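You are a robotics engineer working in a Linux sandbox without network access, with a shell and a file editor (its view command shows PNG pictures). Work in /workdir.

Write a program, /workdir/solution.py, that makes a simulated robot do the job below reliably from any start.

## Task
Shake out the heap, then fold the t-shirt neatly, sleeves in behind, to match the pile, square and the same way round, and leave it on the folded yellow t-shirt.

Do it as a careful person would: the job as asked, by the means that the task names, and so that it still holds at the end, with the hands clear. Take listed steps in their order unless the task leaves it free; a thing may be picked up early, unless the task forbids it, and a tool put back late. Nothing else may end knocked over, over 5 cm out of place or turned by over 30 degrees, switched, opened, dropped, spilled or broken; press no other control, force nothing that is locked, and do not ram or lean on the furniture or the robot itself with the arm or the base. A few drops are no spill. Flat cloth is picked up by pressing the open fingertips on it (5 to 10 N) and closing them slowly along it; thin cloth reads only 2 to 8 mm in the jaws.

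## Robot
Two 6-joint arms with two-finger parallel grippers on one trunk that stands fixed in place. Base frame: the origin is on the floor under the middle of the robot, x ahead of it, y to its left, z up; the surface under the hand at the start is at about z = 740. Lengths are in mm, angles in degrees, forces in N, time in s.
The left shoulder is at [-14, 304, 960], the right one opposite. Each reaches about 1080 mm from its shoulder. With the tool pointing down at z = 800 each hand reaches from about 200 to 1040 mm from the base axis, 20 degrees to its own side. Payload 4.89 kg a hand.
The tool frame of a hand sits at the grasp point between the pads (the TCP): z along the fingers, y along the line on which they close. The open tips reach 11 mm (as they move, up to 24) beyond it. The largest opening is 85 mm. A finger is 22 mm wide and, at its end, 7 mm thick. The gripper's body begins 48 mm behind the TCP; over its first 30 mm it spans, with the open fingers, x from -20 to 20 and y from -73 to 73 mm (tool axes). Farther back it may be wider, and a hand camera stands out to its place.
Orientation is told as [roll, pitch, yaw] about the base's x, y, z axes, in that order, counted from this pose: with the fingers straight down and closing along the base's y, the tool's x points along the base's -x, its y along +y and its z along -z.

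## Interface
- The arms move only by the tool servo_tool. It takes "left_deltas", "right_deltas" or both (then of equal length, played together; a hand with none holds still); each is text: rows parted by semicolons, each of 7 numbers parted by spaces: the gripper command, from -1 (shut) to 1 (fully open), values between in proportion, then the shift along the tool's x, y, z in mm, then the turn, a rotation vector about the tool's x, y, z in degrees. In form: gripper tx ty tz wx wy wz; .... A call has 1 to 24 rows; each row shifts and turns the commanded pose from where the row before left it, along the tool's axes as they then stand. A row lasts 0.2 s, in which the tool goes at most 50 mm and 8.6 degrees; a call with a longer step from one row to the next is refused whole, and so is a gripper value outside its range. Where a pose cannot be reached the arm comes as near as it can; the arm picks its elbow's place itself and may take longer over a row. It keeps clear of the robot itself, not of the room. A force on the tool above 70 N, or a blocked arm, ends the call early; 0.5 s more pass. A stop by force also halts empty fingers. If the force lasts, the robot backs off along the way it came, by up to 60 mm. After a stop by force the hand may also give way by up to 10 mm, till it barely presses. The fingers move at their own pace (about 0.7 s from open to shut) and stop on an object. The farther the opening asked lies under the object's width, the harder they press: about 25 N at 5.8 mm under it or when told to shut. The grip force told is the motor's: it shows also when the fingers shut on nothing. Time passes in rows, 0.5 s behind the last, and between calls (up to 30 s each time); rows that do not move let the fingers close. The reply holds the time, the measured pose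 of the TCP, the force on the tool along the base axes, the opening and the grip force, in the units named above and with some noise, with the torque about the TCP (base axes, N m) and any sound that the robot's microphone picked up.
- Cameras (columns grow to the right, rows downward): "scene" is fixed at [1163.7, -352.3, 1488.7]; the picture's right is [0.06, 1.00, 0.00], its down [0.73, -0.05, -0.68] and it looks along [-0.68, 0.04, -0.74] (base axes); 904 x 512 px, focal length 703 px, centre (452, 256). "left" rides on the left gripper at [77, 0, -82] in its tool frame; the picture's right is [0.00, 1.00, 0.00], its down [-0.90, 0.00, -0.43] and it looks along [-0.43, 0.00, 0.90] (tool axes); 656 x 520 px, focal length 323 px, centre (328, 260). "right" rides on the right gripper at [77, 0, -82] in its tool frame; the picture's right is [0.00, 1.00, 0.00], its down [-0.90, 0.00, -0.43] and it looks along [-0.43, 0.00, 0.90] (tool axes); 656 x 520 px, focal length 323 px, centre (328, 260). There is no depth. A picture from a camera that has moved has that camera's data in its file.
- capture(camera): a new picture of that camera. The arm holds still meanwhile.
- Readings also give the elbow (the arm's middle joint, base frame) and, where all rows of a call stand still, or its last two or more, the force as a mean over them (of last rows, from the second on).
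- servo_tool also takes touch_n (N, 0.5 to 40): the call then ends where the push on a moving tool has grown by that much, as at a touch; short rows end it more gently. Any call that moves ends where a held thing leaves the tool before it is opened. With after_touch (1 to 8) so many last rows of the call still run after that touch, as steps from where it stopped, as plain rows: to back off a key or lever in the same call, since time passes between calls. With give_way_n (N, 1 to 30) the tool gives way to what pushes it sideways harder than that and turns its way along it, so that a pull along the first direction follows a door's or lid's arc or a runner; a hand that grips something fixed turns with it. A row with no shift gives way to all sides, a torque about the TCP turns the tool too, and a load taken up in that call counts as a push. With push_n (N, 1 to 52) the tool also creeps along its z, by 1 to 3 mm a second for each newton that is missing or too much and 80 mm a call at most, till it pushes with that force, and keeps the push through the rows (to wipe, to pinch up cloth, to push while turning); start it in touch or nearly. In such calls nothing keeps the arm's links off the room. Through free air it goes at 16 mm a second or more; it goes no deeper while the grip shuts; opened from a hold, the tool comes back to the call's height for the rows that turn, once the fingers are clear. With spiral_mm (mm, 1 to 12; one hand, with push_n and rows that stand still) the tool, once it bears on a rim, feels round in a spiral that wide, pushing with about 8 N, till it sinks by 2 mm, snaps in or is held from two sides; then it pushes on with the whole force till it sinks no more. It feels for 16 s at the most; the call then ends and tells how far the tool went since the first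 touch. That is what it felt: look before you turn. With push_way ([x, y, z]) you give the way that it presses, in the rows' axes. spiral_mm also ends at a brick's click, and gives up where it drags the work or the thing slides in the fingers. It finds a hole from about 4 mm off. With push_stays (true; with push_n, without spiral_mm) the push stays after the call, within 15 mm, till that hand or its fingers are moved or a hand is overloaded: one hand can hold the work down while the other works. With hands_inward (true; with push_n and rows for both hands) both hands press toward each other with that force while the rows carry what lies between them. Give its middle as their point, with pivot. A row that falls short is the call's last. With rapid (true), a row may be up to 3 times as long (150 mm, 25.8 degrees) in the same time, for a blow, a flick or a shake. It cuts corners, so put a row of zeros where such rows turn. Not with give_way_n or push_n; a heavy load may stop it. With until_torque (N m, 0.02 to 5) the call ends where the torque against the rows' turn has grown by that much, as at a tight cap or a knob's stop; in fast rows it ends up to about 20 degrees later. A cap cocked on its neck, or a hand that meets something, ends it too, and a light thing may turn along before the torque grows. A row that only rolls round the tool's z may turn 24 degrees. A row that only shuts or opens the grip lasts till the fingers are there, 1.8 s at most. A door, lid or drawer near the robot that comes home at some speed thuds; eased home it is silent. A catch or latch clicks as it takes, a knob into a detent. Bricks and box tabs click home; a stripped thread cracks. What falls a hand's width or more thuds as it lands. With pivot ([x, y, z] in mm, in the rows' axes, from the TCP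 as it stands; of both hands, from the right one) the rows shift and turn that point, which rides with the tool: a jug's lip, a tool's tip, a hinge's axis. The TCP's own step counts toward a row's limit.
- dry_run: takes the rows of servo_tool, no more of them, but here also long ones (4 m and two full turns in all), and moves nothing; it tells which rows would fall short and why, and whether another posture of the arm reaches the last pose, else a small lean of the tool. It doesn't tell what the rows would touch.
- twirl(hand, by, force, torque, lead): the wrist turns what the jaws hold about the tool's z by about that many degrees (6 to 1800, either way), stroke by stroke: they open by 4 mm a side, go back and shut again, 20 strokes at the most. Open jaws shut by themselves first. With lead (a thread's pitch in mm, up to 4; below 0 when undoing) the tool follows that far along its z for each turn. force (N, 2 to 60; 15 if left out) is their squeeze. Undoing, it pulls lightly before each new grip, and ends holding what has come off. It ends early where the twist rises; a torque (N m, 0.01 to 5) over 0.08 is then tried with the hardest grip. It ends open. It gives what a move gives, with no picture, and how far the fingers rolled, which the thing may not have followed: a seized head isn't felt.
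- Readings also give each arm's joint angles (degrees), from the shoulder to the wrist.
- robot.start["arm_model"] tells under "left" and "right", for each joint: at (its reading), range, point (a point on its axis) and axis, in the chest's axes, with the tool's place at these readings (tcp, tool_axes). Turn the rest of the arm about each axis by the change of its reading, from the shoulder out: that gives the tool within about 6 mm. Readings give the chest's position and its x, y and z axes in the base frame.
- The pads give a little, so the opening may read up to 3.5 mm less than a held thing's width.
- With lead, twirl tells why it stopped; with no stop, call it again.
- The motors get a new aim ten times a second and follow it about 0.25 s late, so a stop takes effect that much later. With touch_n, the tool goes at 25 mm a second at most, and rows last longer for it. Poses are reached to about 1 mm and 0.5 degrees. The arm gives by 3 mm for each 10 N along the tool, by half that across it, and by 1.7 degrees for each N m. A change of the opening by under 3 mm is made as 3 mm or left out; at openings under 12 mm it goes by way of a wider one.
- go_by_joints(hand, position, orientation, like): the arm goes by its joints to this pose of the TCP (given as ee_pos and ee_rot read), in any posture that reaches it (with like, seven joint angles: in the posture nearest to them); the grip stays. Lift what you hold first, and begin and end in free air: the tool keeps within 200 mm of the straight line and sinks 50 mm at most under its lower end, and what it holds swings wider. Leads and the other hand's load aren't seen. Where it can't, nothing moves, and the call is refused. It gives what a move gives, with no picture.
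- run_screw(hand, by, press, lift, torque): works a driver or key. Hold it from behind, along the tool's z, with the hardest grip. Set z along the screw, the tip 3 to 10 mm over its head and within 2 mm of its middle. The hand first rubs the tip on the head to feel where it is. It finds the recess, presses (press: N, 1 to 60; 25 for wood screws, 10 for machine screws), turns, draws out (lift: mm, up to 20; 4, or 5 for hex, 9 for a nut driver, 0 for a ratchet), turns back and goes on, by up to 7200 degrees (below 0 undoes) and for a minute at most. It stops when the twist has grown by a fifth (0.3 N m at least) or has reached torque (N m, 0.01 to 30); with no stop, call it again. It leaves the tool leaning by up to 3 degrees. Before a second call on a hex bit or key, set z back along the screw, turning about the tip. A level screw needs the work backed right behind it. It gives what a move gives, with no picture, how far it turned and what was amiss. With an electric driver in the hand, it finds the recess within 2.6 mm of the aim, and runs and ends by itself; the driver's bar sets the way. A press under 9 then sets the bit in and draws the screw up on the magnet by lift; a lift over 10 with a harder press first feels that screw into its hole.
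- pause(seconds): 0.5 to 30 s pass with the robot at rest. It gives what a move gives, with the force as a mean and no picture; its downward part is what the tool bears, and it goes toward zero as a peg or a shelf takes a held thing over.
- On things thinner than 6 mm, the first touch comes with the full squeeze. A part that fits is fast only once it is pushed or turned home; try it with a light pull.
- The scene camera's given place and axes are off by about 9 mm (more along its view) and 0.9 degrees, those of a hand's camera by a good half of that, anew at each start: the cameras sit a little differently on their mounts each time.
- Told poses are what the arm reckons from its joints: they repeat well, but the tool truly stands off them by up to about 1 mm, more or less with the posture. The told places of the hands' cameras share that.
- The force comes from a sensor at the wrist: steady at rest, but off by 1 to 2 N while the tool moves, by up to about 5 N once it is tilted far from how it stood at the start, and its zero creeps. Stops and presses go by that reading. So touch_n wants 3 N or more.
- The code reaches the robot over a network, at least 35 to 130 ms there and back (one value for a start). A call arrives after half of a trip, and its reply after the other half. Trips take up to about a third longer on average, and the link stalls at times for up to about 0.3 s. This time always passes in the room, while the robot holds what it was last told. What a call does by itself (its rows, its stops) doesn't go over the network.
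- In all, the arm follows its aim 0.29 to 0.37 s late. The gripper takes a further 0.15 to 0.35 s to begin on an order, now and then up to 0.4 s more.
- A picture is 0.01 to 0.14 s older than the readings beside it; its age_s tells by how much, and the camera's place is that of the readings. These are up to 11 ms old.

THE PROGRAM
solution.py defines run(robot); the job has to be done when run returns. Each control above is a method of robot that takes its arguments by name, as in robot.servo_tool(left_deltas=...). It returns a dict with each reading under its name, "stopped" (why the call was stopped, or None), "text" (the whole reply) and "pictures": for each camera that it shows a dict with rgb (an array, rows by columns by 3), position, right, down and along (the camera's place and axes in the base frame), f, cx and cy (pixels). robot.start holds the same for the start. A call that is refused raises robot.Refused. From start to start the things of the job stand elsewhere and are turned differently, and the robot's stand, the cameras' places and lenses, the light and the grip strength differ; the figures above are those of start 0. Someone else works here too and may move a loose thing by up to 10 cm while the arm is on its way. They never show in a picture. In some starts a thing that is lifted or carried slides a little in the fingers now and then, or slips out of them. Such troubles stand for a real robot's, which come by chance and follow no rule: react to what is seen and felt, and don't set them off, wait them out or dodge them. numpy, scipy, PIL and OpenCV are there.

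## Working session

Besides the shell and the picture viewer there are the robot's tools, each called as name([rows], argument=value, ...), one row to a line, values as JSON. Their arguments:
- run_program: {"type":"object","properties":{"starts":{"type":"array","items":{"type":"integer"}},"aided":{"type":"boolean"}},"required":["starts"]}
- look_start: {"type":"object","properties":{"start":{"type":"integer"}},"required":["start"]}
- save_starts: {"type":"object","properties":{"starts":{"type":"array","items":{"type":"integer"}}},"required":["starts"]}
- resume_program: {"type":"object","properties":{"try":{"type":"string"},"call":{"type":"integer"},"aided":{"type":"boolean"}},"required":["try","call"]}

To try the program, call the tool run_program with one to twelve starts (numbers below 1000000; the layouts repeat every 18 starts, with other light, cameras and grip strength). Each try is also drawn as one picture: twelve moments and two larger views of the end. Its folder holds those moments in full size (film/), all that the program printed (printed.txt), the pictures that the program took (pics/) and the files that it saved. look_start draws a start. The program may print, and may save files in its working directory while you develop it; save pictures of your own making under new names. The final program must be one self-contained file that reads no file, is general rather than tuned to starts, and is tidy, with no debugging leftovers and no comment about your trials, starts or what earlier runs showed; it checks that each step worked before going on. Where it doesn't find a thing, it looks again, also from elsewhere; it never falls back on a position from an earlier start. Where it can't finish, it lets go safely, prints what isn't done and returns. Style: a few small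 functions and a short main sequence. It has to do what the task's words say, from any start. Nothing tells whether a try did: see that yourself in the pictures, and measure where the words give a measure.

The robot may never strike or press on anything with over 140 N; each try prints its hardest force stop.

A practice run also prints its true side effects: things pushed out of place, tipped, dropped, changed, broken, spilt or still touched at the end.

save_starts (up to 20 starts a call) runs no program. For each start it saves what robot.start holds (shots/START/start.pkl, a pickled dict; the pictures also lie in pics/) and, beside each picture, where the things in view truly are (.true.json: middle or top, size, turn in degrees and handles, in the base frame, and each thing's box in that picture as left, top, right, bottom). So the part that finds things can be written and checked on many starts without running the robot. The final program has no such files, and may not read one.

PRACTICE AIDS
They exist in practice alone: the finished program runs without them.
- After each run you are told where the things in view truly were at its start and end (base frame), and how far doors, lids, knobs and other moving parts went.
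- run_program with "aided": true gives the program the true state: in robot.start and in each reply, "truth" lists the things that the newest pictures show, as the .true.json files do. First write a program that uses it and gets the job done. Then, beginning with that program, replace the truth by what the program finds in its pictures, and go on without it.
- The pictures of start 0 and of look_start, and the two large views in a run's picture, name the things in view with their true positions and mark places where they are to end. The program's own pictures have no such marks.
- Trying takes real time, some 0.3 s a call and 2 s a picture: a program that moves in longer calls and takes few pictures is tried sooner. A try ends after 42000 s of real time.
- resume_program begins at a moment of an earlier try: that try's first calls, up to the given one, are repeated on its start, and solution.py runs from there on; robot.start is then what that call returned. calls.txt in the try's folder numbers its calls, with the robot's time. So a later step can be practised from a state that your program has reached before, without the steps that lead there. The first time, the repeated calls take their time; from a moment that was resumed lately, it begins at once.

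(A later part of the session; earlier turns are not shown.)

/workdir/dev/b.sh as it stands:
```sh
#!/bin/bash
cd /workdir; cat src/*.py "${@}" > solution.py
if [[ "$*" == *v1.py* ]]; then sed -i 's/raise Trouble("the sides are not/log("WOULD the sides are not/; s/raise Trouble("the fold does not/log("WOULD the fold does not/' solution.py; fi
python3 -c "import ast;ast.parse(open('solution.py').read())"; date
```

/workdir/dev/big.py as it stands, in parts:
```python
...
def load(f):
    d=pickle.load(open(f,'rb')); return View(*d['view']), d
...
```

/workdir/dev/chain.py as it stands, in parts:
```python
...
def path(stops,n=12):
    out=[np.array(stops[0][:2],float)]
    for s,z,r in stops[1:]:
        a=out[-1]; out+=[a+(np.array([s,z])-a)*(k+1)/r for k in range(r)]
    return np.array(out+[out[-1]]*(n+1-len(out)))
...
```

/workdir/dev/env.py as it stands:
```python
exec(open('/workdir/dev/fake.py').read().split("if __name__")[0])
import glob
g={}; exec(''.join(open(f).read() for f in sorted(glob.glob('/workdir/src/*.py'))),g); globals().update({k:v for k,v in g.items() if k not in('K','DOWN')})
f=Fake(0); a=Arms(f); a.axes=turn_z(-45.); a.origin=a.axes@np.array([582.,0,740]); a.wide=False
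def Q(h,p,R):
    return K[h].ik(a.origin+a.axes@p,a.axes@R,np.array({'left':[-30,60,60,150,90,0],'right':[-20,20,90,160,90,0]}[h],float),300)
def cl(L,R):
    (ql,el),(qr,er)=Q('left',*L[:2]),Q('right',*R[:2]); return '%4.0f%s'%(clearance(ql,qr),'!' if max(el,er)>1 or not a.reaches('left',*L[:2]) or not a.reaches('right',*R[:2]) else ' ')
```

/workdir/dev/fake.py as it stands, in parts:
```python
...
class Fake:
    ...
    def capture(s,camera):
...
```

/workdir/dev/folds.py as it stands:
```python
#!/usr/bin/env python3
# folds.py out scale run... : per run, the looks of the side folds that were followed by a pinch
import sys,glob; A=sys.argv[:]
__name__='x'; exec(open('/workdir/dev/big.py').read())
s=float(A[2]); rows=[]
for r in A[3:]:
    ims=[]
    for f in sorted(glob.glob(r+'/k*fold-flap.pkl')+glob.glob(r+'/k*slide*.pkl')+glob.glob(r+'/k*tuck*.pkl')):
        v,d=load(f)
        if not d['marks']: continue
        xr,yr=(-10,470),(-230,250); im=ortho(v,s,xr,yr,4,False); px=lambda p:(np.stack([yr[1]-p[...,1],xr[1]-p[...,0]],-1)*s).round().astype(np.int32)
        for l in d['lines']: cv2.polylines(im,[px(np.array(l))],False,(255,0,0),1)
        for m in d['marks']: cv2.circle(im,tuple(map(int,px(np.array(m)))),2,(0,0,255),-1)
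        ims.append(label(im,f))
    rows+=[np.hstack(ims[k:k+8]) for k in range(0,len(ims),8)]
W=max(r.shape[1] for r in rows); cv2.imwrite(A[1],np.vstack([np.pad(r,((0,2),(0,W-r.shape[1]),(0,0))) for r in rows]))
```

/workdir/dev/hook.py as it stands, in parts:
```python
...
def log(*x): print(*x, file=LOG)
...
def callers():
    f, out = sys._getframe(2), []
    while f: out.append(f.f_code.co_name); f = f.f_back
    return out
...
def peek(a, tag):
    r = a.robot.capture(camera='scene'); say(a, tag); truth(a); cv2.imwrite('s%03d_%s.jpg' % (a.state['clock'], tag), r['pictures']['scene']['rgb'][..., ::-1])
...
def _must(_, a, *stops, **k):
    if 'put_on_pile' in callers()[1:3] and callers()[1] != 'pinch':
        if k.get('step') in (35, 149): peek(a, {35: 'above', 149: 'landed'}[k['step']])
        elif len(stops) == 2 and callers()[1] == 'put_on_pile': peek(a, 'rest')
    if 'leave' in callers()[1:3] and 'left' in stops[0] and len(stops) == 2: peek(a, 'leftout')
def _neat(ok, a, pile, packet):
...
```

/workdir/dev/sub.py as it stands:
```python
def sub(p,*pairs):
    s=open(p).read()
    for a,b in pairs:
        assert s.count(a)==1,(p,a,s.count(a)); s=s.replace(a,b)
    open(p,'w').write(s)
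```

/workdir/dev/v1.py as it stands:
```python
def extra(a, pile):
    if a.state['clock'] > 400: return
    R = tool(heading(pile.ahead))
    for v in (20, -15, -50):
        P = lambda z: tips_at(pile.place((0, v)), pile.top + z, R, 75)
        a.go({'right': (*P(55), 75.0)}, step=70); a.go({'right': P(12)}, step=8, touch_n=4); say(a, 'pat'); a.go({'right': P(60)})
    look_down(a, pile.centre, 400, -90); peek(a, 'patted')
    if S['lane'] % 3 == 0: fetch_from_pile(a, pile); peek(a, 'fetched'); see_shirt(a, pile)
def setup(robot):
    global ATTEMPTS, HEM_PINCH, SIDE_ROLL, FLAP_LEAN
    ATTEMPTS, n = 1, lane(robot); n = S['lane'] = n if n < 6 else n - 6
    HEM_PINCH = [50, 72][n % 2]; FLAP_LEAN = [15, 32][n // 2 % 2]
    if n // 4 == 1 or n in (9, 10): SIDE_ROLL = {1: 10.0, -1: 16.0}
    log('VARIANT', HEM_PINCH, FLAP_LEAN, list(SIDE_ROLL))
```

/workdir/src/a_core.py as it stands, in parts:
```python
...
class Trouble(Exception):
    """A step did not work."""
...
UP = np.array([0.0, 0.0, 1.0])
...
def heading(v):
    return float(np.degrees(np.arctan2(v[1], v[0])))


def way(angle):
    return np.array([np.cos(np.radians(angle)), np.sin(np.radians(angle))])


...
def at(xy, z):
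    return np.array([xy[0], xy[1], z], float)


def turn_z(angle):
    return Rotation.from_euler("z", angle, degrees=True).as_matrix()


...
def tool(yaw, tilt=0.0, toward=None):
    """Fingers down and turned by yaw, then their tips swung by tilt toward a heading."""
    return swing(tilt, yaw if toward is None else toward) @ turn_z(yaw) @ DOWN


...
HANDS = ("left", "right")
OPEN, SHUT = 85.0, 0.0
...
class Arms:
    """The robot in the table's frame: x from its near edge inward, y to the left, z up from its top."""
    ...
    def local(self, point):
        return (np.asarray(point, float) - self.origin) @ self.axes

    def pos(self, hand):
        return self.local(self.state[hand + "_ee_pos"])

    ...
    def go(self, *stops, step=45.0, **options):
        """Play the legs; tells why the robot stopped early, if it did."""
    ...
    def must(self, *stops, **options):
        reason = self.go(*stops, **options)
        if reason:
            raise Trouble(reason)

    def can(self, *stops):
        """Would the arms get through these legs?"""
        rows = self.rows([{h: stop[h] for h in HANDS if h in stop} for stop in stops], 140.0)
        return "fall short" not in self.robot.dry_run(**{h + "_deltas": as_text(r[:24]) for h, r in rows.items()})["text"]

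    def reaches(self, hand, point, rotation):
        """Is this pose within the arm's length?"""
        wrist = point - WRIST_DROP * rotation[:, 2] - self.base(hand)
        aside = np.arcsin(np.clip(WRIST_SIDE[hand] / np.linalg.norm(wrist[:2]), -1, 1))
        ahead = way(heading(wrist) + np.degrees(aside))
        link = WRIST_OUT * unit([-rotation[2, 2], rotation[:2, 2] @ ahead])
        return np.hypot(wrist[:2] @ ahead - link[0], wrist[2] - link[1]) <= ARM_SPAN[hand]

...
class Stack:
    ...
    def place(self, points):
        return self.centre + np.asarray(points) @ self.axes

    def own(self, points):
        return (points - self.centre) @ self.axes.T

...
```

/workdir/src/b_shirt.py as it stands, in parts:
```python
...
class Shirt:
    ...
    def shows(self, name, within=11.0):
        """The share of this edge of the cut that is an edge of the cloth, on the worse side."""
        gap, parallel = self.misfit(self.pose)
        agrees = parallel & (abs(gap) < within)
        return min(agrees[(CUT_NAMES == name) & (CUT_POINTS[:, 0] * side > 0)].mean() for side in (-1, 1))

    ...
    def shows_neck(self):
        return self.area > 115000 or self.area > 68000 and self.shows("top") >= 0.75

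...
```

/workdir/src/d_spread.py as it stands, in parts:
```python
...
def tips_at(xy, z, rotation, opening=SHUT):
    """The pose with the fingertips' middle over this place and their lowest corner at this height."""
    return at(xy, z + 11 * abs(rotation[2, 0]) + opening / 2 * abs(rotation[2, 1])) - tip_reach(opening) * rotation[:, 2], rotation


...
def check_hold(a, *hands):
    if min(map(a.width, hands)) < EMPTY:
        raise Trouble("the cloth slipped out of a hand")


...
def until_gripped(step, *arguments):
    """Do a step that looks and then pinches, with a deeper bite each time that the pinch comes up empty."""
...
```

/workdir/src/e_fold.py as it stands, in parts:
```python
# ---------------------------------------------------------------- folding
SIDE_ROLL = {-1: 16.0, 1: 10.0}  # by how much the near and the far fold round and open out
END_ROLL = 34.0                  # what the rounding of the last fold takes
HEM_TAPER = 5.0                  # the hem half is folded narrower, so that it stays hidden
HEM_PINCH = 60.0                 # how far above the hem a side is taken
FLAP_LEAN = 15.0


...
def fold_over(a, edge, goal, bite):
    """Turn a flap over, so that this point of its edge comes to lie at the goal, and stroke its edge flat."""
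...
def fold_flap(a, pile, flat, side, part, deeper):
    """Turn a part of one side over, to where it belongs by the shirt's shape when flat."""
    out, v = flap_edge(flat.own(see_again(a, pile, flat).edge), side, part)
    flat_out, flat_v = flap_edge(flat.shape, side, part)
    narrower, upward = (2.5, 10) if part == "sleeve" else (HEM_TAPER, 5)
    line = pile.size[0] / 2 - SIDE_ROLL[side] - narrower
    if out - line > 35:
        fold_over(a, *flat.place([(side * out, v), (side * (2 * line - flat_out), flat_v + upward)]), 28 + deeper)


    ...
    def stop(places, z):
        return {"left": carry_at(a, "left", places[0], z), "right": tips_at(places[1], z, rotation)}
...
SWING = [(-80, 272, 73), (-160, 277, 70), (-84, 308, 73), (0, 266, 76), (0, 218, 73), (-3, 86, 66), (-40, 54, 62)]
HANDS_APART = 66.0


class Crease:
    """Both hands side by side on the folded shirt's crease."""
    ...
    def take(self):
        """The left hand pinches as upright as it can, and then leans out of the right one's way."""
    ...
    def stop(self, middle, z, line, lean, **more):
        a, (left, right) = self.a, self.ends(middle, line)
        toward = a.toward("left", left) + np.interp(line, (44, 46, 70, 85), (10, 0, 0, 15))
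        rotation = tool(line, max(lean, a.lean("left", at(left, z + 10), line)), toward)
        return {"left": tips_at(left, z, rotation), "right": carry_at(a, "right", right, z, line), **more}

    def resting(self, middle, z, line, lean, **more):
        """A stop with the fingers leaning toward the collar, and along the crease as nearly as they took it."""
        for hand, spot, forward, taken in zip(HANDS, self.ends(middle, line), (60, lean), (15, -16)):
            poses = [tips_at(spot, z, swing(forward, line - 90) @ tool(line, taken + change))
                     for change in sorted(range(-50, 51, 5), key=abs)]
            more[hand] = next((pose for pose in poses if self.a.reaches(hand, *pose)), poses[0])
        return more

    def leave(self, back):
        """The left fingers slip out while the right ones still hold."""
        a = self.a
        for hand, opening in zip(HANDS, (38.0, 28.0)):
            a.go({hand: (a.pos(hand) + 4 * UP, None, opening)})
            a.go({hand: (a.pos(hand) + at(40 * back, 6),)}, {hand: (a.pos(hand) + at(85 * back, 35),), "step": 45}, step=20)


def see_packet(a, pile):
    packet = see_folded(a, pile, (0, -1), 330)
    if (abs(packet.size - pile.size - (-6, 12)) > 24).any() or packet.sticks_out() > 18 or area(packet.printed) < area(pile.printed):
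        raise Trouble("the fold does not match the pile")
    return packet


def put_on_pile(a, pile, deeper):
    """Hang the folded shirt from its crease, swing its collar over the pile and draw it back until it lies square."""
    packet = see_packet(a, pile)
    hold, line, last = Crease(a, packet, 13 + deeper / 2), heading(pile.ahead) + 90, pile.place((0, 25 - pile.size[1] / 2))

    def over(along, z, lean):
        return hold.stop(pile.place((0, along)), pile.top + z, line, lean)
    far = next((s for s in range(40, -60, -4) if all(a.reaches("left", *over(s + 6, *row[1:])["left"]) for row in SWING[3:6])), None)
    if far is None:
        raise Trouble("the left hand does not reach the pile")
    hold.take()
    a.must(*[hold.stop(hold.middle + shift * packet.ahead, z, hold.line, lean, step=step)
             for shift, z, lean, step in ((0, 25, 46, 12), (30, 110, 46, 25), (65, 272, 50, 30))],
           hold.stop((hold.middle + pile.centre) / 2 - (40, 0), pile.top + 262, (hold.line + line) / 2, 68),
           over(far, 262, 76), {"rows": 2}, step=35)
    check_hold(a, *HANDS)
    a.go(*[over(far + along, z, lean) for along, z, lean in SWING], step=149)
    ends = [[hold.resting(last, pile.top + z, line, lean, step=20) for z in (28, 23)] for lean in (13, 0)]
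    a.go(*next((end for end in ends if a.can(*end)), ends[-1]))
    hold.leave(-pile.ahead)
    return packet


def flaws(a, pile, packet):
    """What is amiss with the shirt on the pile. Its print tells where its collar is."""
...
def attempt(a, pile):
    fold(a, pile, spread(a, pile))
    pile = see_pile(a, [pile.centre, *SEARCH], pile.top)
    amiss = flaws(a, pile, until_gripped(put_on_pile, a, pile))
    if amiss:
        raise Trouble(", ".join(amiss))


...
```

```bash
cd /workdir; ls runs/023_start16 | grep -v "^k" | head; grep -n "VARIANT" runs/023_start{6,8,10,12,13,14,15,16,17}/log.txt; grep -n "SWING" -A1 /tmp/src023/*.py | head -20; cat > /tmp/j1.py <<'E'
exec(open('/workdir/dev/env.py').read())
np.set_printoptions(precision=0,suppress=True,linewidth=200)
class P: pass
def hold():
    h=Crease.__new__(Crease); h.a=a; h.span=71.; return h
h=hold()
for c,th in (((192.8,360.5),7.7),((212.8,373.8),20.9),((236.4,416.3),-11.9)):
    line=th+90; over=lambda s,z,l:h.stop(np.array(c)+s*way(th),51+z,line,l)
    far=next(s for s in range(40,-60,-4) if all(a.reaches('left',*over(s+6,*r[1:])['left']) for r in SWING[3:6]))
    print('far',far); prev=None
    for s,z,l in [(0,262,76)]+SWING:
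        st=over(far+s,z,l); q=np.array([Q(k,*st[k])[0] for k in HANDS])
        print((s,z,l),q[0],q[1],'' if prev is None else (q-prev).ravel()); prev=q
E
python3 /tmp/j1.py
```

```text
calls.txt
film
film.png
log.txt
pics
printed.txt
s291_above.jpg
s294_landed.jpg
s303_done.jpg
solution.py
runs/023_start6/log.txt:1:VARIANT sleeve -1 66
runs/023_start8/log.txt:1:VARIANT sleeve 1 one
runs/023_start10/log.txt:1:VARIANT sleeve -1 96
runs/023_start12/log.txt:1:VARIANT sleeve 1 66
runs/023_start13/log.txt:1:VARIANT underarm 1 96
runs/023_start14/log.txt:1:VARIANT sleeve -1 66
runs/023_start15/log.txt:1:VARIANT underarm -1 one
runs/023_start16/log.txt:1:VARIANT sleeve 1 96
runs/023_start17/log.txt:1:VARIANT underarm 1 one
/tmp/src023/e_fold.py:115:SWING = [(-80, 272, 73), (-160, 277, 70), (-84, 308, 73), (0, 266, 76), (0, 218, 73), (-3, 86, 66), (-40, 54, 62)]
/tmp/src023/e_fold.py-116-
--
/tmp/src023/e_fold.py:178:    far = next((s for s in range(40, -60, -4) if all(a.reaches("left", *over(s + 6, *row[1:])["left"]) for row in SWING[3:6])), None)
/tmp/src023/e_fold.py-179-    if far is None:
--
/tmp/src023/e_fold.py:187:    a.go(*[over(far + along, z, lean) for along, z, lean in SWING], step=149)
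/tmp/src023/e_fold.py-188-    ends = [[hold.resting(pile.place((-4, last)), pile.top + z, line, ahead, lean, step=20) for z in (28, 23)] for lean in (20, 10, 0)]
far 36
(0, 262, 76) [ 41.  71.  30. 177. 100.  86.] [ -1.  38.  50.  96.  89. -53.] 
(-80, 272, 73) [ 41.  55.  59. 187.  99.  87.] [  4.  36.  51.  86.  90. -49.] [  0. -16.  29.  10.  -1.   1.   4.  -3.   1. -10.   1.   4.]
(-160, 277, 70) [ 41.  43.  78. 191.  98.  88.] [  8.  28.  62.  90.  90. -45.] [  0. -12.  19.   5.  -1.   1.   4.  -8.  11.   4.   0.   4.]
(-84, 308, 73) [ 41.  52.  59. 183.  99.  87.] [  4.  34.  48.  85.  90. -49.] [ -0.   9. -20.  -8.   1.  -1.  -4.   6. -14.  -6.  -0.  -4.]
(0, 266, 76) [ 41.  71.  30. 176. 100.  86.] [ -1.  38.  49.  96.  89. -53.] [ -0.  19. -29.  -7.   1.  -1.  -4.   4.   1.  11.  -1.  -4.]
(0, 218, 73) [ 41.  73.  31. 177. 100.  86.] [ -0.  42.  50.  95.  89. -53.] [-0.  1.  2.  0. -0.  1.  0.  3.  0. -0.  1.  0.]
(-3, 86, 66) [ 41.  79.  32. 177.  99.  87.] [  0.  47.  58. 105.  90. -53.] [-0.  7.  1.  0. -1.  1.  0.  6.  8. 10.  1.  0.]
(-40, 54, 62) [ 41.  74.  47. 182.  99.  88.] [  2.  45.  67. 112.  90. -51.] [-0. -6. 14.  5. -1.  1.  2. -2.  9.  7.  0.  2.]
far 8
(0, 262, 76) [ 40.  71.  30. 177. 100.  98.] [  1.  38.  50.  96.  89. -65.] 
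(-80, 272, 73) [ 41.  55.  58. 186.  99. 100.] [  4.  33.  54.  88.  90. -62.] [  1. -16.  28.   9.  -1.   2.   3.  -5.   4.  -9.   1.   3.]
(-160, 277, 70) [ 42.  44.  76. 190.  99. 102.] [  7.  24.  68.  92.  90. -59.] [  1. -11.  18.   4.  -1.   2.   3. -10.  14.   4.   0.   3.]
(-84, 308, 73) [ 41.  53.  57. 183.  99. 100.] [  4.  33.  49.  83.  90. -62.] [ -1.   9. -19.  -7.   1.  -2.  -3.   9. -19.  -9.  -0.  -3.]
(0, 266, 76) [ 40.  71.  30. 177. 100.  98.] [  1.  38.  50.  96.  89. -65.] [ -1.  18. -28.  -6.   1.  -2.  -3.   5.   1.  13.  -1.  -3.]
(0, 218, 73) [ 40.  72.  32. 177. 100.  99.] [  1.  43.  47.  92.  90. -65.] [-0.  1.  2.  0. -0.  1.  0.  5. -3. -4.  1.  0.]
(-3, 86, 66) [ 40.  79.  32. 177.  99. 100.] [  1.  47.  59. 106.  90. -65.] [-0.  7.  1.  0. -1.  1.  0.  4. 12. 14.  0.  0.]
(-40, 54, 62) [ 40.  74.  46. 181.  99. 101.] [  3.  44.  69. 113.  90. -63.] [ 0. -5. 14.  4. -1.  1.  1. -3. 10.  7. -0.  1.]
far 12
(0, 262, 76) [ 36.  71.  29. 177.  91.  68.] [ -0.  41.  49. 108.  87. -33.] 
(-80, 272, 73) [ 34.  55.  58. 186.  91.  67.] [  5.  39.  49. 102.  88. -28.] [ -2. -16.  29.  10.  -1.  -1.   5.  -2.   1.  -5.   1.   5.]
(-160, 277, 70) [ 32.  43.  77. 191.  90.  65.] [ 10.  38.  49.  97.  88. -23.] [ -2. -12.  19.   4.  -1.  -2.   5.  -1.  -1.  -6.   1.   5.]
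(-84, 308, 73) [ 34.  52.  58. 183.  90.  67.] [  5.  36.  51. 105.  87. -28.] [  2.   9. -19.  -8.   1.   1.  -5.  -2.   2.   8.  -1.  -5.]
(0, 266, 76) [ 36.  71.  29. 176.  91.  68.] [ -0.  40.  51. 111.  87. -33.] [  2.  19. -29.  -7.   1.   1.  -5.   4.   1.   7.  -0.  -5.]
(0, 218, 73) [ 36.  73.  31. 177.  91.  68.] [ -0.  43.  52. 110.  87. -33.] [-0.  2.  2.  0. -0.  0.  0.  3.  0. -1.  1.  0.]
(-3, 86, 66) [ 36.  79.  32. 177.  91.  68.] [  1.  53.  49. 108.  89. -32.] [-0.  7.  1.  0. -0.  0.  1. 10. -2. -2.  2.  0.]
(-40, 54, 62) [ 35.  74.  46. 182.  91.  68.] [  3.  55.  50. 106.  90. -30.] [-1. -6. 14.  5. -0. -1.  2.  2.  0. -2.  1.  2.]
```

```bash
cd /workdir; cat > /tmp/o3.py <<'E'
import sys; sys.path.insert(0,'/workdir/dev'); from chain import *
np.set_printoptions(linewidth=200,suppress=True); fin=-88
D={'now':[(0,262),(-80,272),(-160,277),(-84,308),(0,266),(0,218),(-3,86),(-40,54)],
'A':[(-25,250),(-80,250),(-155,250),(-80,250),(-25,235),(0,100),(-30,54)],
'B':[(-25,250),(-80,250),(-155,250),(-80,240),(-25,205),(0,75),(-30,50)],
'C':[(-25,250),(-80,250),(-155,250),(-80,270),(-25,270),(0,135),(-10,60)],
'F':[(-40,250),(-115,250),(-210,250),(-115,250),(-35,235),(0,100),(-30,54)],
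'G':[(-155,250),(-80,250),(-25,235),(0,100),(-30,54)],
'H':[(-25,250),(-80,250),(-155,250),(-80,250),(-25,170),(0,70),(-30,50)],
'D':[(-155,250),(-80,250),(-25,250),(-80,250),(-155,250),(-80,250),(-25,235),(0,100),(-30,54)]}
P=np.array([[d[0]]*(9-len(d))+d+[(-60,35),(fin,20)] for d in D.values()],float); res=[]
for L,tau,drag in [(190,(.08,.08),.3),(190,(.08,.08),1.5),(190,(.08,.08),3),(190,(.04,.04),1),(160,(.08,.08),1.),(160,(.04,.04),1.),(215,(.08,.08),1.)]:
    x,first=sim(P,L,tau,drag); res.append((x[:,-1,0]-fin-L,first))
res=np.array(res)
for k,n in enumerate(D): print('%6s'%n,'tip',np.round(res[:,0,k]),'first',np.round(res[:,1,k]))
E
python3 /tmp/o3.py; grep -h "FRAME\|felt" runs/024_start{5,12,1}/log.txt; ls runs/024_start5/k*put* runs/024_start5/k*packet* 
```

```text
   now tip [-13.  -6. -12.  -3. -34.  -4.  -3.] first [115. 110.  87. 130.  56.  82. 147.]
     A tip [ -35. -130. -161.   -4.   -3.   -4. -182.] first [ 65.   2. -35.  76.  76. 105. -60.]
     B tip [-130. -161. -193.  -12.   -3.   -4. -218.] first [ -13.  -47.  -68.   14.   62.   87. -109.]
     C tip [  -3.  -66.  -98.   -3.  -10.   -3. -146.] first [107.  51.  -0.  95.  67.  89.   8.]
     F tip [  -3.  -98. -161.   -3.   -3.   -3. -182.] first [123.  -6. -54.  90.  87. 104. -86.]
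     G tip [ -98. -130. -161.  -52.  -27.   -4. -182.] first [ 19.  -5. -28.  32.  32.  51. -34.]
     H tip [-161. -193. -193. -193.  -57.   -4. -232.] first [ -85.  -94. -102. -101.    6.   18. -141.]
     D tip [  -3.  -98. -161.   -3.   -4.  -13. -182.] first [133.  33. -31. 128.  85. 109. -73.]
felt (array([374., -18.]), 30, -30) -0.3219860862215427
felt (array([213.2, 373.5]), 110, 0) 49.59999999999998
FRAME -44.60000000000001 [583.    0.  739.7] lens [-0.4  3.5 -0.3]
felt (array([368.,  -2.]), 30, -30) 0.0780139137786584
felt (array([235.8, 416.8]), 110, 0) 49.99999999999994
FRAME -45.39999999999999 [586.    0.  740.1] lens [ 1.6  4.9 -6.3]
felt (array([230., 418.]), np.float64(104.99999999999994), -10) 59.599999999999966
felt (array([364., -16.]), 30, -30) -1.1219860862214972
felt (array([213.2, 368.5]), 110, 0) 50.099999999999866
FRAME -44.9 [584.    0.  738.9] lens [-0.8 -4.5 -7.8]
runs/024_start5/k259_25_see-packet.pklls: cannot access 'runs/024_start5/k*put*': No such file or directory
```

```bash
cd /workdir; cat > dev/x4.py <<'E'
RUNS = {283: ('024_start5', (212.8, 373.8), 20.9), 300: ('024_start12', (236.4, 416.3), -11.9)}
def state(a, tag, pic=True):
    for cam in ('scene', 'left', 'right'):
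        r = a.robot.capture(camera=cam)
        if cam == 'scene' and pic: cv2.imwrite('s%03d_%s.jpg' % (a.state['clock'], tag), r['pictures']['scene']['rgb'][..., ::-1])
        t = [t for t in S['truth'] or [] if 'printed' in t['name']]
        if t: break
    else: return log(tag, 'unseen')
    t = t[0]; own = lambda q: np.round((a.local(q) - at(S['c'], 51)) @ turn_z(S['th'])).astype(int).tolist()
    log('%-12s' % tag, cam[0], 'hem', own(t['own_corners'][:2]), 'slv', own(t['own_corners'][2:]), 'neck', own(t['neck']), 'thick', round(t['top_z'] - a.origin[2] - 51))
def _run(robot):
    a = Arms(robot); name, c, th = RUNS[min(RUNS, key=lambda k: abs(k - robot.start['clock']))]; S.update(c=c, th=th)
    a.origin, a.axes = FRAMES[name]; a.origin, a.axes = np.array(a.origin), np.array(a.axes); a.wide = False; a.opening = {h: SHUT for h in HANDS}
    h = Crease.__new__(Crease); h.a = a; h.span = 71.; line = th + 90
    over = lambda s, z, l: h.stop(np.array(c) + s * way(th), 50 + z, line, l)
    far = next(s for s in range(40, -60, -4) if all(a.reaches('left', *over(s + 6, *r[1:])['left']) for r in SWING[3:6])); log('far', far)
    P = lambda s, z: over(far + s, z, np.interp(z, (54, 86, 218, 266), (62, 66, 73, 76)) + min(s, 0) * (z > 150) * 0.04)
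    for n, rows in CANDS.items():
        a.must(P(-50, 150), P(*rows[0]), {'rows': 3}, step=45)
        if n == list(CANDS)[0] or n == list(CANDS)[-1]: state(a, n + '-above')
        t = a.state['clock'] = a.robot.t; r = a.go(*[P(*row) for row in rows[1:]], step=149); log('== %s extra %.2f' % (n, a.state['clock'] - t - 0.2 * len(rows) - 0.3), r or '')
        state(a, n + '-landed')
        a.go(P(-88 - far, 34), step=25); state(a, n + '-rest')
E
python3 - <<'E' >> dev/x4.py
import pickle,glob
print('FRAMES =',{r:[x.tolist() for x in pickle.load(open(sorted(glob.glob('runs/%s/k*packet.pkl'%r))[-1],'rb'))['frame']] for r in ('024_start5','024_start12')})
E
cat > dev/c4.py <<'E'
B = [(-25,255),(-80,255),(-155,255)]
CANDS = {
'A': B + [(-80,255),(-25,235),(0,100),(-30,54)],
'C': B + [(-80,270),(-25,275),(0,140),(-10,60)],
'L': B + [(-80,270),(-25,275),(0,215),(-3,85),(-35,54)],
'M': B + [(-80,270),(-25,275),(0,265),(-3,130),(-20,58)],
'F': [(-40,255),(-115,255),(-210,255),(-115,270),(-35,275),(0,140),(-10,60)],
'D': [(-155,255),(-80,255)] + B + [(-80,270),(-25,275),(0,140),(-10,60)],
'E': [(-155,255),(-80,255)] + B + [(-80,270),(-25,275),(0,215),(-3,85),(-35,54)],
'now': [(0,262),(-80,272),(-160,277),(-84,308),(0,266),(0,218),(-3,86),(-40,54)],
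}
E
dev/b.sh dev/hook.py dev/x4.py dev/c4.py
```

```text
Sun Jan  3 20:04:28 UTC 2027
```

resume_program(try="024_start5", call=154, aided=true)

```text
start 5: the program ran to its end; ended at 337 s after 42 calls; force stops 0; side effects: kid tee is still touched; picture: runs/025_start5/film.png
truly, at the start (base frame, mm): yellow pile top [834.0, -291.0, 791.0], turned -115.0 degrees; yellow printed t-shirt middle [572.0, -533.0, 770.0], its own corners (two of the hem, then the upper outer ends) [[627.0, -577.0, 742.0], [584.0, -543.0, 741.0], [618.0, -435.0, 741.0], [561.0, -629.0, 741.0]], the middle of its top edge [529.0, -453.0, 744.0], 20% lying open
truly, at the end (base frame, mm): yellow pile top [835.0, -291.0, 791.0], turned -115.0 degrees; yellow printed t-shirt middle [806.0, -286.0, 807.0], its own corners (two of the hem, then the upper outer ends) [[915.0, -295.0, 795.0], [877.0, -366.0, 795.0], [845.0, -339.0, 799.0], [843.0, -308.0, 798.0]], the middle of its top edge [891.0, -337.0, 796.0], 26% lying open; folded yellow t-shirt middle [828.0, -293.0, 780.0], turned -114.0 degrees; folded yellow t-shirt middle [840.0, -292.0, 759.0], turned -117.0 degrees; stock board middle [835.0, -291.0, 744.0], turned -115.0 degrees
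```

```bash
cd /workdir; cat runs/025_start5/log.txt
```

```text
far 8
A-above      s hem [[-8, 10, 75], [3, -35, 69]] slv [[-41, -81, 161], [-21, 18, 198]] neck [5, -16, 87] thick 281
== A extra 0.50 
A-landed     s hem [[73, 30, 1], [70, -60, 2]] slv [[13, -75, 7], [-1, 12, 11]] neck [90, -18, 1] thick 83
A-rest       s hem [[65, 29, 4], [61, -57, 6]] slv [[3, -76, 4], [-34, 13, 6]] neck [70, -12, 2] thick 61
== C extra 0.30 
C-landed     s hem [[91, 25, 3], [92, -70, 3]] slv [[25, -74, 9], [20, -18, 13]] neck [106, -15, 1] thick 88
C-rest       s hem [[76, 28, 6], [77, -66, 11]] slv [[14, -79, 5], [-3, -18, 14]] neck [83, -12, 9] thick 62
== L extra 0.30 
L-landed     s hem [[86, 32, 6], [73, -56, 7]] slv [[14, -71, 11], [16, -15, 16]] neck [84, -14, 3] thick 83
L-rest       s hem [[81, 33, 8], [69, -54, 14]] slv [[10, -71, 11], [13, -17, 16]] neck [81, -13, 9] thick 62
== M extra 0.30 
M-landed     s hem [[70, 32, 3], [51, -45, 5]] slv [[15, -40, 8], [15, -10, 11]] neck [69, -14, 1] thick 87
M-rest       s hem [[70, 32, 4], [51, -45, 7]] slv [[14, -40, 9], [12, -14, 11]] neck [69, -13, 1] thick 62
== F extra 0.30 
F-landed     s hem [[101, 33, 3], [108, -58, 6]] slv [[69, -33, 5], [46, -9, 10]] neck [111, -18, 1] thick 89
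F-rest       s hem [[81, 32, 6], [86, -54, 8]] slv [[45, -34, 8], [22, -10, 9]] neck [84, -18, 7] thick 62
== D extra 0.50 
D-landed     s hem [[110, 30, 3], [111, -65, 4]] slv [[71, -37, 6], [45, -11, 9]] neck [111, -21, 1] thick 88
D-rest       s hem [[81, 33, 8], [92, -56, 8]] slv [[47, -35, 6], [21, -10, 6]] neck [85, -17, 5] thick 61
== E extra 0.30 
E-landed     s hem [[96, 34, 6], [92, -52, 5]] slv [[52, -36, 7], [32, -8, 8]] neck [92, -18, 6] thick 82
E-rest       s hem [[83, 37, 8], [87, -49, 7]] slv [[44, -35, 7], [23, -8, 6]] neck [82, -15, 7] thick 62
now-above    s hem [[28, 33, 76], [26, -33, 70]] slv [[28, -30, 119], [25, -4, 143]] neck [39, -12, 92] thick 291
== now extra 0.50 
now-landed   s hem [[80, 32, 4], [74, -48, 4]] slv [[34, -36, 8], [20, -8, 6]] neck [75, -15, 4] thick 82
now-rest     s hem [[80, 32, 4], [73, -48, 4]] slv [[33, -36, 8], [19, -9, 7]] neck [75, -16, 5] thick 61
```

```bash
cd /workdir; python3 dev/folds.py dev/v.png 0.55 runs/024_start{4,14,3,13,12,1}; python3 -c "
import cv2;print(cv2.imread('/workdir/dev/v.png').shape)"
```

```text
(1596, 1584, 3)
```

View /workdir/dev/v.png

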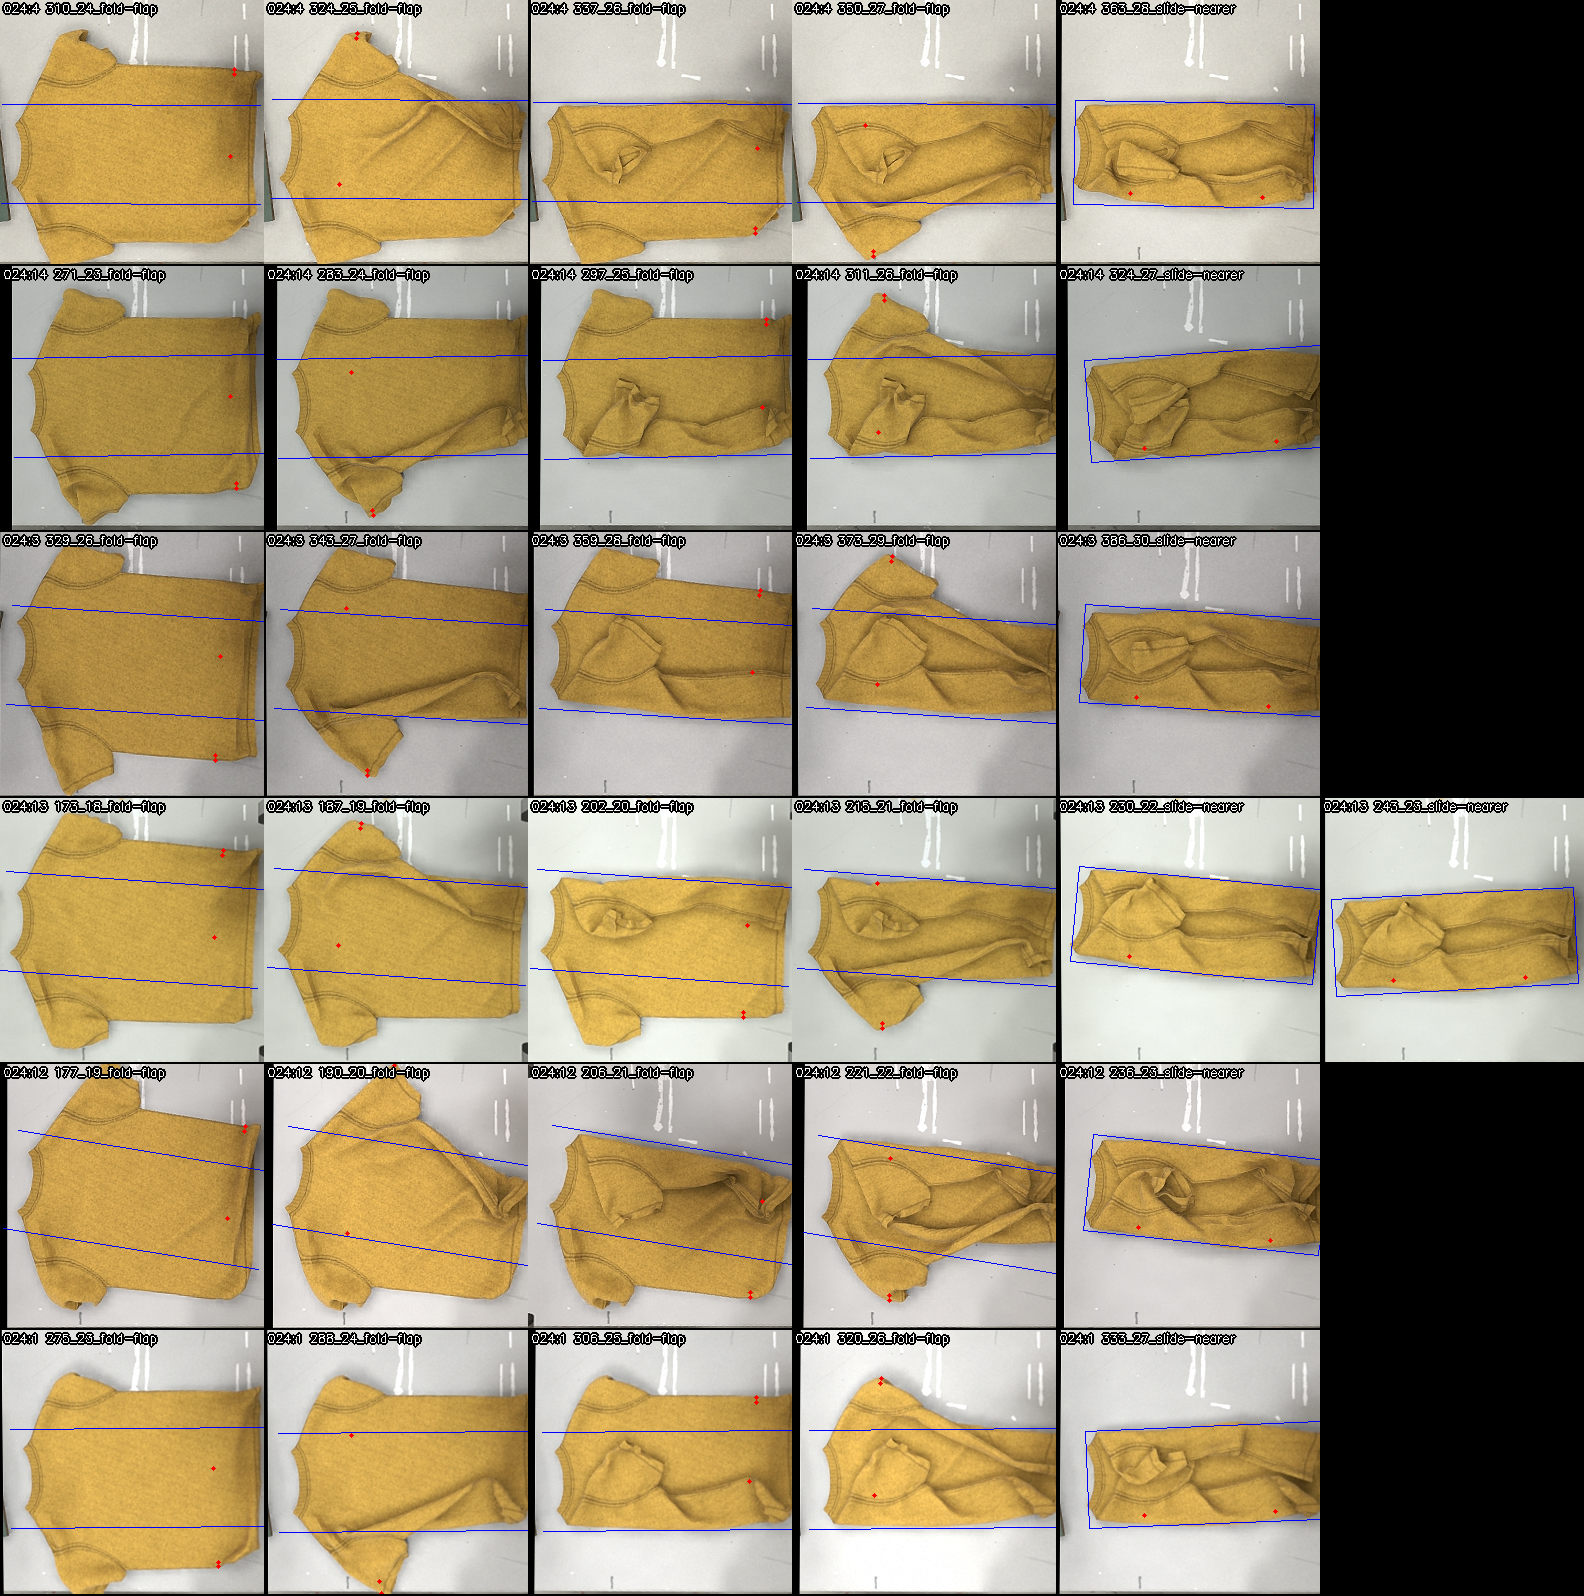

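```bash
cd /workdir; cp -r src /tmp/src024; cat > /tmp/e.py <<'E'
exec(open('dev/sub.py').read())
sub('src/a_core.py',('''    def reaches(self, hand''','''    def choose(self, options):
        """The first list of stops that the arms get through, or else the last one."""
        return next((stops for stops in options[:-1] if self.can(*stops)), options[-1])

    def reaches(self, hand'''))
sub('src/b_shirt.py',('''self.area > 68000 and self.shows("top") >= 0.75''','''self.area > 68000 and self.shows("top") >= (0.6 if self.area > 82000 else 0.8)'''))
sub('src/e_fold.py',
('SIDE_ROLL = {-1: 16.0, 1: 10.0}  # by how much the near and the far fold','SIDE_ROLL = {1: 13.0, -1: 19.0}  # by how much the far and the near fold'),
('END_ROLL = 34.0 ','END_ROLL = 41.0 '),('HEM_PINCH = 60.0','HEM_PINCH = 72.0'),
('FLAP_LEAN = 15.0\n','FLAP_LEAN = 32.0                 # how far the fingers trail as they lay a flap down\n'),
('''        fold_over(a, *flat.place([(side * out, v), (side * (2 * line - flat_out), flat_v + upward)]), 28 + deeper)''',
'''        goal = max(2 * line - flat_out, 6 - pile.size[0] / 2)
        fold_over(a, *flat.place([(side * out, v), (side * goal, flat_v + upward)]), 28 + deeper)'''),
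('SWING = [(-80, 272, 73), (-160, 277, 70), (-84, 308, 73), (0, 266, 76), (0, 218, 73), (-3, 86, 66), (-40, 54, 62)]',
 'SWING = [(-40, 262, 74), (-115, 262, 71), (-210, 262, 68), (-115, 277, 71), (-35, 285, 75), (0, 152, 70), (-10, 60, 63)]'),
('''        for hand, opening in zip(HANDS, (38.0, 28.0)):
            a.go({hand: (a.pos(hand) + 4 * UP, None, opening)})
            a.go({hand: (a.pos(hand) + at(40 * back, 6),)}, {hand: (a.pos(hand) + at(85 * back, 35),), "step": 45}, step=20)
''','''        for hand, opening, path in (("left", 38.0, ((40, 6), (85, 35))), ("right", 34.0, ((6, 30), (15, 70)))):
            a.go({hand: (a.pos(hand) + 4 * UP, None, opening)})
            a.go(*[{hand: (a.pos(hand) + at(along * back, z),)} for along, z in path], step=20)
'''),
('''pile.size - (-6, 12)) > 24)''','''pile.size - (-12, 19)) > 22)'''),
('''    hold, line, last = Crease(a, packet, 13 + deeper / 2), heading(pile.ahead) + 90, pile.place((0, 25 - pile.size[1] / 2))

    def over(along, z, lean):
        return hold.stop(pile.place((0, along)), pile.top + z, line, lean)
    far = next((s for s in range(40, -60, -4) if all(a.reaches("left", *over(s + 6, *row[1:])["left"]) for row in SWING[3:6])), None)
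    if far is None:
        raise Trouble("the left hand does not reach the pile")
    hold.take()
    a.must(*[hold.stop(hold.middle + shift * packet.ahead, z, hold.line, lean, step=step)
             for shift, z, lean, step in ((0, 25, 46, 12), (30, 110, 46, 25), (65, 272, 50, 30))],
           hold.stop((hold.middle + pile.centre) / 2 - (40, 0), pile.top + 262, (hold.line + line) / 2, 68),
           over(far, 262, 76), {"rows": 2}, step=35)
    check_hold(a, *HANDS)
    a.go(*[over(far + along, z, lean) for along, z, lean in SWING], step=149)
    ends = [[hold.resting(last, pile.top + z, line, lean, step=20) for z in (28, 23)] for lean in (13, 0)]
    a.go(*next((end for end in ends if a.can(*end)), ends[-1]))
    hold.leave(-pile.ahead)
    return packet
''','''    hold, line = Crease(a, packet, 13 + deeper / 2), heading(pile.ahead) + 90
    path = swing_path(a, pile, hold, 1.0)
    hold.take()
    a.must(*[hold.stop(hold.middle + shift * packet.ahead, z, hold.line, lean, step=step)
             for shift, z, lean, step in ((0, 25, 46, 12), (30, 110, 46, 25), (65, 272, 50, 30))],
           hold.stop((hold.middle + pile.centre) / 2 - (40, 0), pile.top + 262, (hold.line + line) / 2, 68),
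           path[0], {"rows": 2}, step=35)
    check_hold(a, *HANDS)
    lay_on_pile(a, pile, hold, packet)
    return packet


def pat(a, pile):
    """Press the air out of the fold with the open fingertips."""
    rotation = tool(heading(pile.ahead))
    for spot in pile.place(PATS):
        above, on = ({"right": (*tips_at(spot, pile.top + z, rotation, OPEN), OPEN)} for z in (58, 13))
        a.must(above, step=70)
        a.go(on, step=8, touch_n=4)
        a.go(above)
'''),
('''def put_on_pile(a, pile, deeper):
    """Hang the folded shirt from its crease, swing its collar over the pile and draw it back until it lies square."""
''','''def swing_path(a, pile, hold, share):
    """The stops of the swing, at this share of its full length, as far out as the left hand reaches."""
    def stops(far):
        return [hold.stop(pile.place((0, far + share * along)), pile.top + z, heading(pile.ahead) + 90, lean)
                for along, z, lean in SWING]
    for far in range(32, -60, -4):
        if all(a.reaches("left", *stop["left"]) for stop in stops(far + 6)):
            return stops(far)
    raise Trouble("the left hand does not reach the pile")


def lay_on_pile(a, pile, hold, packet):
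    """Swing the collar over the pile's far end, and draw the shirt back until it lies square."""
    last, line = pile.place((0, 34 - packet.size[1] / 2)), heading(pile.ahead) + 90
    a.go(*a.choose([swing_path(a, pile, hold, share)[1:] for share in (1.0, 0.75)]), step=149)
    a.go(*a.choose([[hold.resting(last, pile.top + z, line, lean, step=20) for z in (28, 23)] for lean in (13, 0)]))
    hold.leave(-pile.ahead)


def put_on_pile(a, pile, deeper):
    """Hang the folded shirt from its crease and carry it to the pile; gives its shape on the table."""
'''),
('HANDS_APART = 66.0\n','HANDS_APART = 66.0\nPATS = [(0, 30), (22, -10), (-22, -10), (0, -55)]\n'),
('''    amiss = flaws(a, pile, until_gripped(put_on_pile, a, pile))
''','''    packet = until_gripped(put_on_pile, a, pile)
    pat(a, pile)
    amiss = flaws(a, pile, packet)
'''))
sub('dev/hook.py',("""    if 'put_on_pile' in callers()[1:3] and callers()[1] != 'pinch':""","""    if {'put_on_pile', 'lay_on_pile'} & set(callers()[1:3]) and callers()[1] not in ('pinch', 'leave'):"""),
("""callers()[1] == 'put_on_pile': peek""","""callers()[1] == 'lay_on_pile': peek"""),
("""if 'leave' in callers()[1:3] and 'left' in stops[0] and len(stops) == 2: peek(a, 'leftout')""","""if 'leave' in callers()[1:3] and 'right' in stops[0] and len(stops) == 2: peek(a, 'out')"""))
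E
python3 /tmp/e.py; dev/b.sh dev/hook.py; python3 dev/fake.py 0 4 8 12 2>&1 | tail -30; cat /tmp/c1.py
```

```text
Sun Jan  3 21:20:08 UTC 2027
== 0
EXC IndexError('list index out of range')
== 4
EXC IndexError('list index out of range')
== 8
EXC IndexError('list index out of range')
== 12
EXC IndexError('list index out of range')
exec(open('/workdir/dev/env.py').read())
def campts(p,R):
    C=np.array([[0,1,0],[-.903,0,-.43],[-.43,0,.903]]); g=np.array([(x,y,z) for x in np.linspace(-21,21,5) for y in np.linspace(-21,21,5) for z in (-25,-12,0)])
    return p+(np.array([77,0,-82])+g@C)@R.T
def gap(L,R,op=0):
    q=(campts(*R)-L[0])@L[1]; pts=[]
    for z in np.arange(-200,24,3.):
        hy=np.interp(z,(-100,-80,-48,-20,24),(40,63+op/8.5,63+op/8.5,25+op/2,7+op/2)); hx=np.interp(z,(-90,-78,-20,0),(40,20,20,11))
        pts.append(np.linalg.norm(np.maximum(abs(q-(0,0,z))-(hx,hy,0),0),axis=1).min())
    return min(pts)
class P: pass
for c,th in [((236,397),-23),((236,416),-12),((214,408),-16),((181,390),-6),((222,400),6),((200,391),14),((222,392),21),((175,359),-13)]:
    h=Crease.__new__(Crease); h.a=a; h.span=71; c=np.array(c,float); line=th+90
    over=lambda s,z,l:h.stop(c+s*way(th),50+z,line,l)
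    far=next(s for s in range(40,-60,-4) if all(a.reaches('left',*over(s+6,*r[1:])['left']) for r in SWING[3:6]))
    print(c,th,'far',far,'swing',[round(gap(s['left'],s['right'])) for s in [over(far+x,z,l) for x,z,l in SWING]],end=' rest ')
    for lean in (20,10,0):
        s=h.resting(c-87*way(th),73,line,lean); d=s['left'][1][:,2]; print('| %d: gap %.0f open %.0f lat %.0f'%(lean,gap(s['left'],s['right']),gap((s['left'][0]+4*UP,s['left'][1]),s['right'],38),np.degrees(np.arcsin(d[:2]@way(line)))),cl(s['left'],s['right']),end='')
    print()
```

```bash
cd /workdir; tail -25 /tmp/fk/log.txt | cut -c1-200; grep SHIRT /tmp/fk/log.txt
```

```text
pinched        #216 t=264.6 wall=42 | l [-130.  200.  260.] F[0. 0. 0.] w85.0 | r [  62. -164.   21.] F[0. 0. 0.] w3.0
look take_two  #221 t=269.6 wall=43 | l [-130.  200.  260.] F[0. 0. 0.] w85.0 | r [300. -87. 480.] F[0. 0. 0.] w85.0
      TRUE hem [[91.0, 19.0, -1.0], [301.0, -22.0, -1.0]] slv [[101.0, -31.0, -1.0], [311.0, 28.0, -1.0]] neck [201.0, 89.0, -1.0] open 0.5 top 18
SHIRT A138 hem1.0 side1.0 top1.00  HEM NECK FLAT
TROUBLE Trouble the left hand does not reach the t-shirt ['take_two', 'lay_by_hem', 'spread', 'attempt']
trouble        #221 t=269.6 wall=43 | l [-130.  200.  260.] F[0. 0. 0.] w85.0 | r [300. -87. 480.] F[0. 0. 0.] w85.0
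Traceback (most recent call last):
  File "<string>", line 1179, in run
  File "<string>", line 1082, in run
  File "<string>", line 1071, in keep_trying
  File "<string>", line 1058, in attempt
  File "<string>", line 784, in spread
  File "<string>", line 1133, in hooked
  File "<string>", line 576, in see_shirt
  File "<string>", line 474, in look_down
  File "<string>", line 1133, in hooked
  File "<string>", line 139, in look
  File "<string>", line 1117, in call
  File "/workdir/dev/fake.py", line 62, in capture
    sh=picture(s); m=np.zeros((1400,1400),np.uint8); cv2.fillPoly(m,[np.int32(np.array(sh[0])+500)],1)
  File "/workdir/dev/fake.py", line 17, in picture
    s.k+=1; return ([HEAP,KITE,put(TRI,(500,-160+290),200-0) and put(np.array(TRI)*(-1,1),(490,90),200) and (lambda P:(np.array(P[0])+(95,200)-P[0][9],None))(put(TRI,(0,0),200)),put(TEE,(200,-165),60,
                   ~~~~~~~~~~~~~~~~~~~~~~~~~~~~~~~~~~~~~~~~~~~~~~~~~~~~~~~~~~~~~~~~~~~~~~~~~~~~~~~~~~~~~~~~~~~~~~~~~~~~~~~~~~~~~~~~~~~~~~~~~~~~~~~~~~~~~~~~~~~~~~~~~~~~~~~~~~~~~~~~~~~~~~~~~~~~~~~~~~~~~
IndexError: list index out of range

SHIRT A33 hem0.1 side0.0 top0.00    
SHIRT A35 hem0.0 side0.0 top0.72    
SHIRT A98 hem1.0 side1.0 top0.00  HEM  
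SHIRT A136 hem1.0 side1.0 top1.00  HEM NECK FLAT
SHIRT A136 hem1.0 side1.0 top1.00  HEM NECK FLAT
SHIRT A136 hem1.0 side1.0 top1.00  HEM NECK FLAT
SHIRT A136 hem1.0 side1.0 top1.00  HEM NECK FLAT
SHIRT A136 hem1.0 side1.0 top1.00  HEM NECK FLAT
SHIRT A136 hem1.0 side1.0 top1.00  HEM NECK FLAT
SHIRT A136 hem1.0 side1.0 top1.00  HEM NECK FLAT
SHIRT A136 hem1.0 side1.0 top1.00  HEM NECK FLAT
SHIRT A136 hem1.0 side1.0 top1.00  HEM NECK FLAT
SHIRT A136 hem1.0 side1.0 top1.00  HEM NECK FLAT
SHIRT A33 hem0.1 side0.0 top0.00    
SHIRT A36 hem0.0 side0.0 top0.72    
SHIRT A99 hem1.0 side1.0 top0.00  HEM  
SHIRT A138 hem1.0 side1.0 top1.00  HEM NECK FLAT
SHIRT A138 hem1.0 side1.0 top1.00  HEM NECK FLAT
SHIRT A138 hem1.0 side1.0 top1.00  HEM NECK FLAT
SHIRT A138 hem1.0 side1.0 top1.00  HEM NECK FLAT
SHIRT A138 hem1.0 side1.0 top1.00  HEM NECK FLAT
SHIRT A138 hem1.0 side1.0 top1.00  HEM NECK FLAT
SHIRT A138 hem1.0 side1.0 top1.00  HEM NECK FLAT
SHIRT A138 hem1.0 side1.0 top1.00  HEM NECK FLAT
SHIRT A138 hem1.0 side1.0 top1.00  HEM NECK FLAT
SHIRT A138 hem1.0 side1.0 top1.00  HEM NECK FLAT
SHIRT A33 hem0.1 side0.0 top0.00    
SHIRT A35 hem0.0 side0.0 top0.72    
SHIRT A98 hem1.0 side1.0 top0.00  HEM  
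SHIRT A136 hem1.0 side1.0 top1.00  HEM NECK FLAT
SHIRT A136 hem1.0 side1.0 top1.00  HEM NECK FLAT
SHIRT A136 hem1.0 side1.0 top1.00  HEM NECK FLAT
SHIRT A136 hem1.0 side1.0 top1.00  HEM NECK FLAT
SHIRT A136 hem1.0 side1.0 top1.00  HEM NECK FLAT
SHIRT A136 hem1.0 side1.0 top1.00  HEM NECK FLAT
SHIRT A136 hem1.0 side1.0 top1.00  HEM NECK FLAT
SHIRT A136 hem1.0 side1.0 top1.00  HEM NECK FLAT
SHIRT A136 hem1.0 side1.0 top1.00  HEM NECK FLAT
SHIRT A136 hem1.0 side1.0 top1.00  HEM NECK FLAT
SHIRT A33 hem0.1 side0.0 top0.00    
SHIRT A36 hem0.0 side0.0 top0.72    
SHIRT A99 hem1.0 side1.0 top0.00  HEM  
SHIRT A138 hem1.0 side1.0 top1.00  HEM NECK FLAT
SHIRT A138 hem1.0 side1.0 top1.00  HEM NECK FLAT
SHIRT A138 hem1.0 side1.0 top1.00  HEM NECK FLAT
SHIRT A138 hem1.0 side1.0 top1.00  HEM NECK FLAT
SHIRT A138 hem1.0 side1.0 top1.00  HEM NECK FLAT
SHIRT A138 hem1.0 side1.0 top1.00  HEM NECK FLAT
SHIRT A138 hem1.0 side1.0 top1.00  HEM NECK FLAT
SHIRT A138 hem1.0 side1.0 top1.00  HEM NECK FLAT
SHIRT A138 hem1.0 side1.0 top1.00  HEM NECK FLAT
SHIRT A138 hem1.0 side1.0 top1.00  HEM NECK FLAT
```

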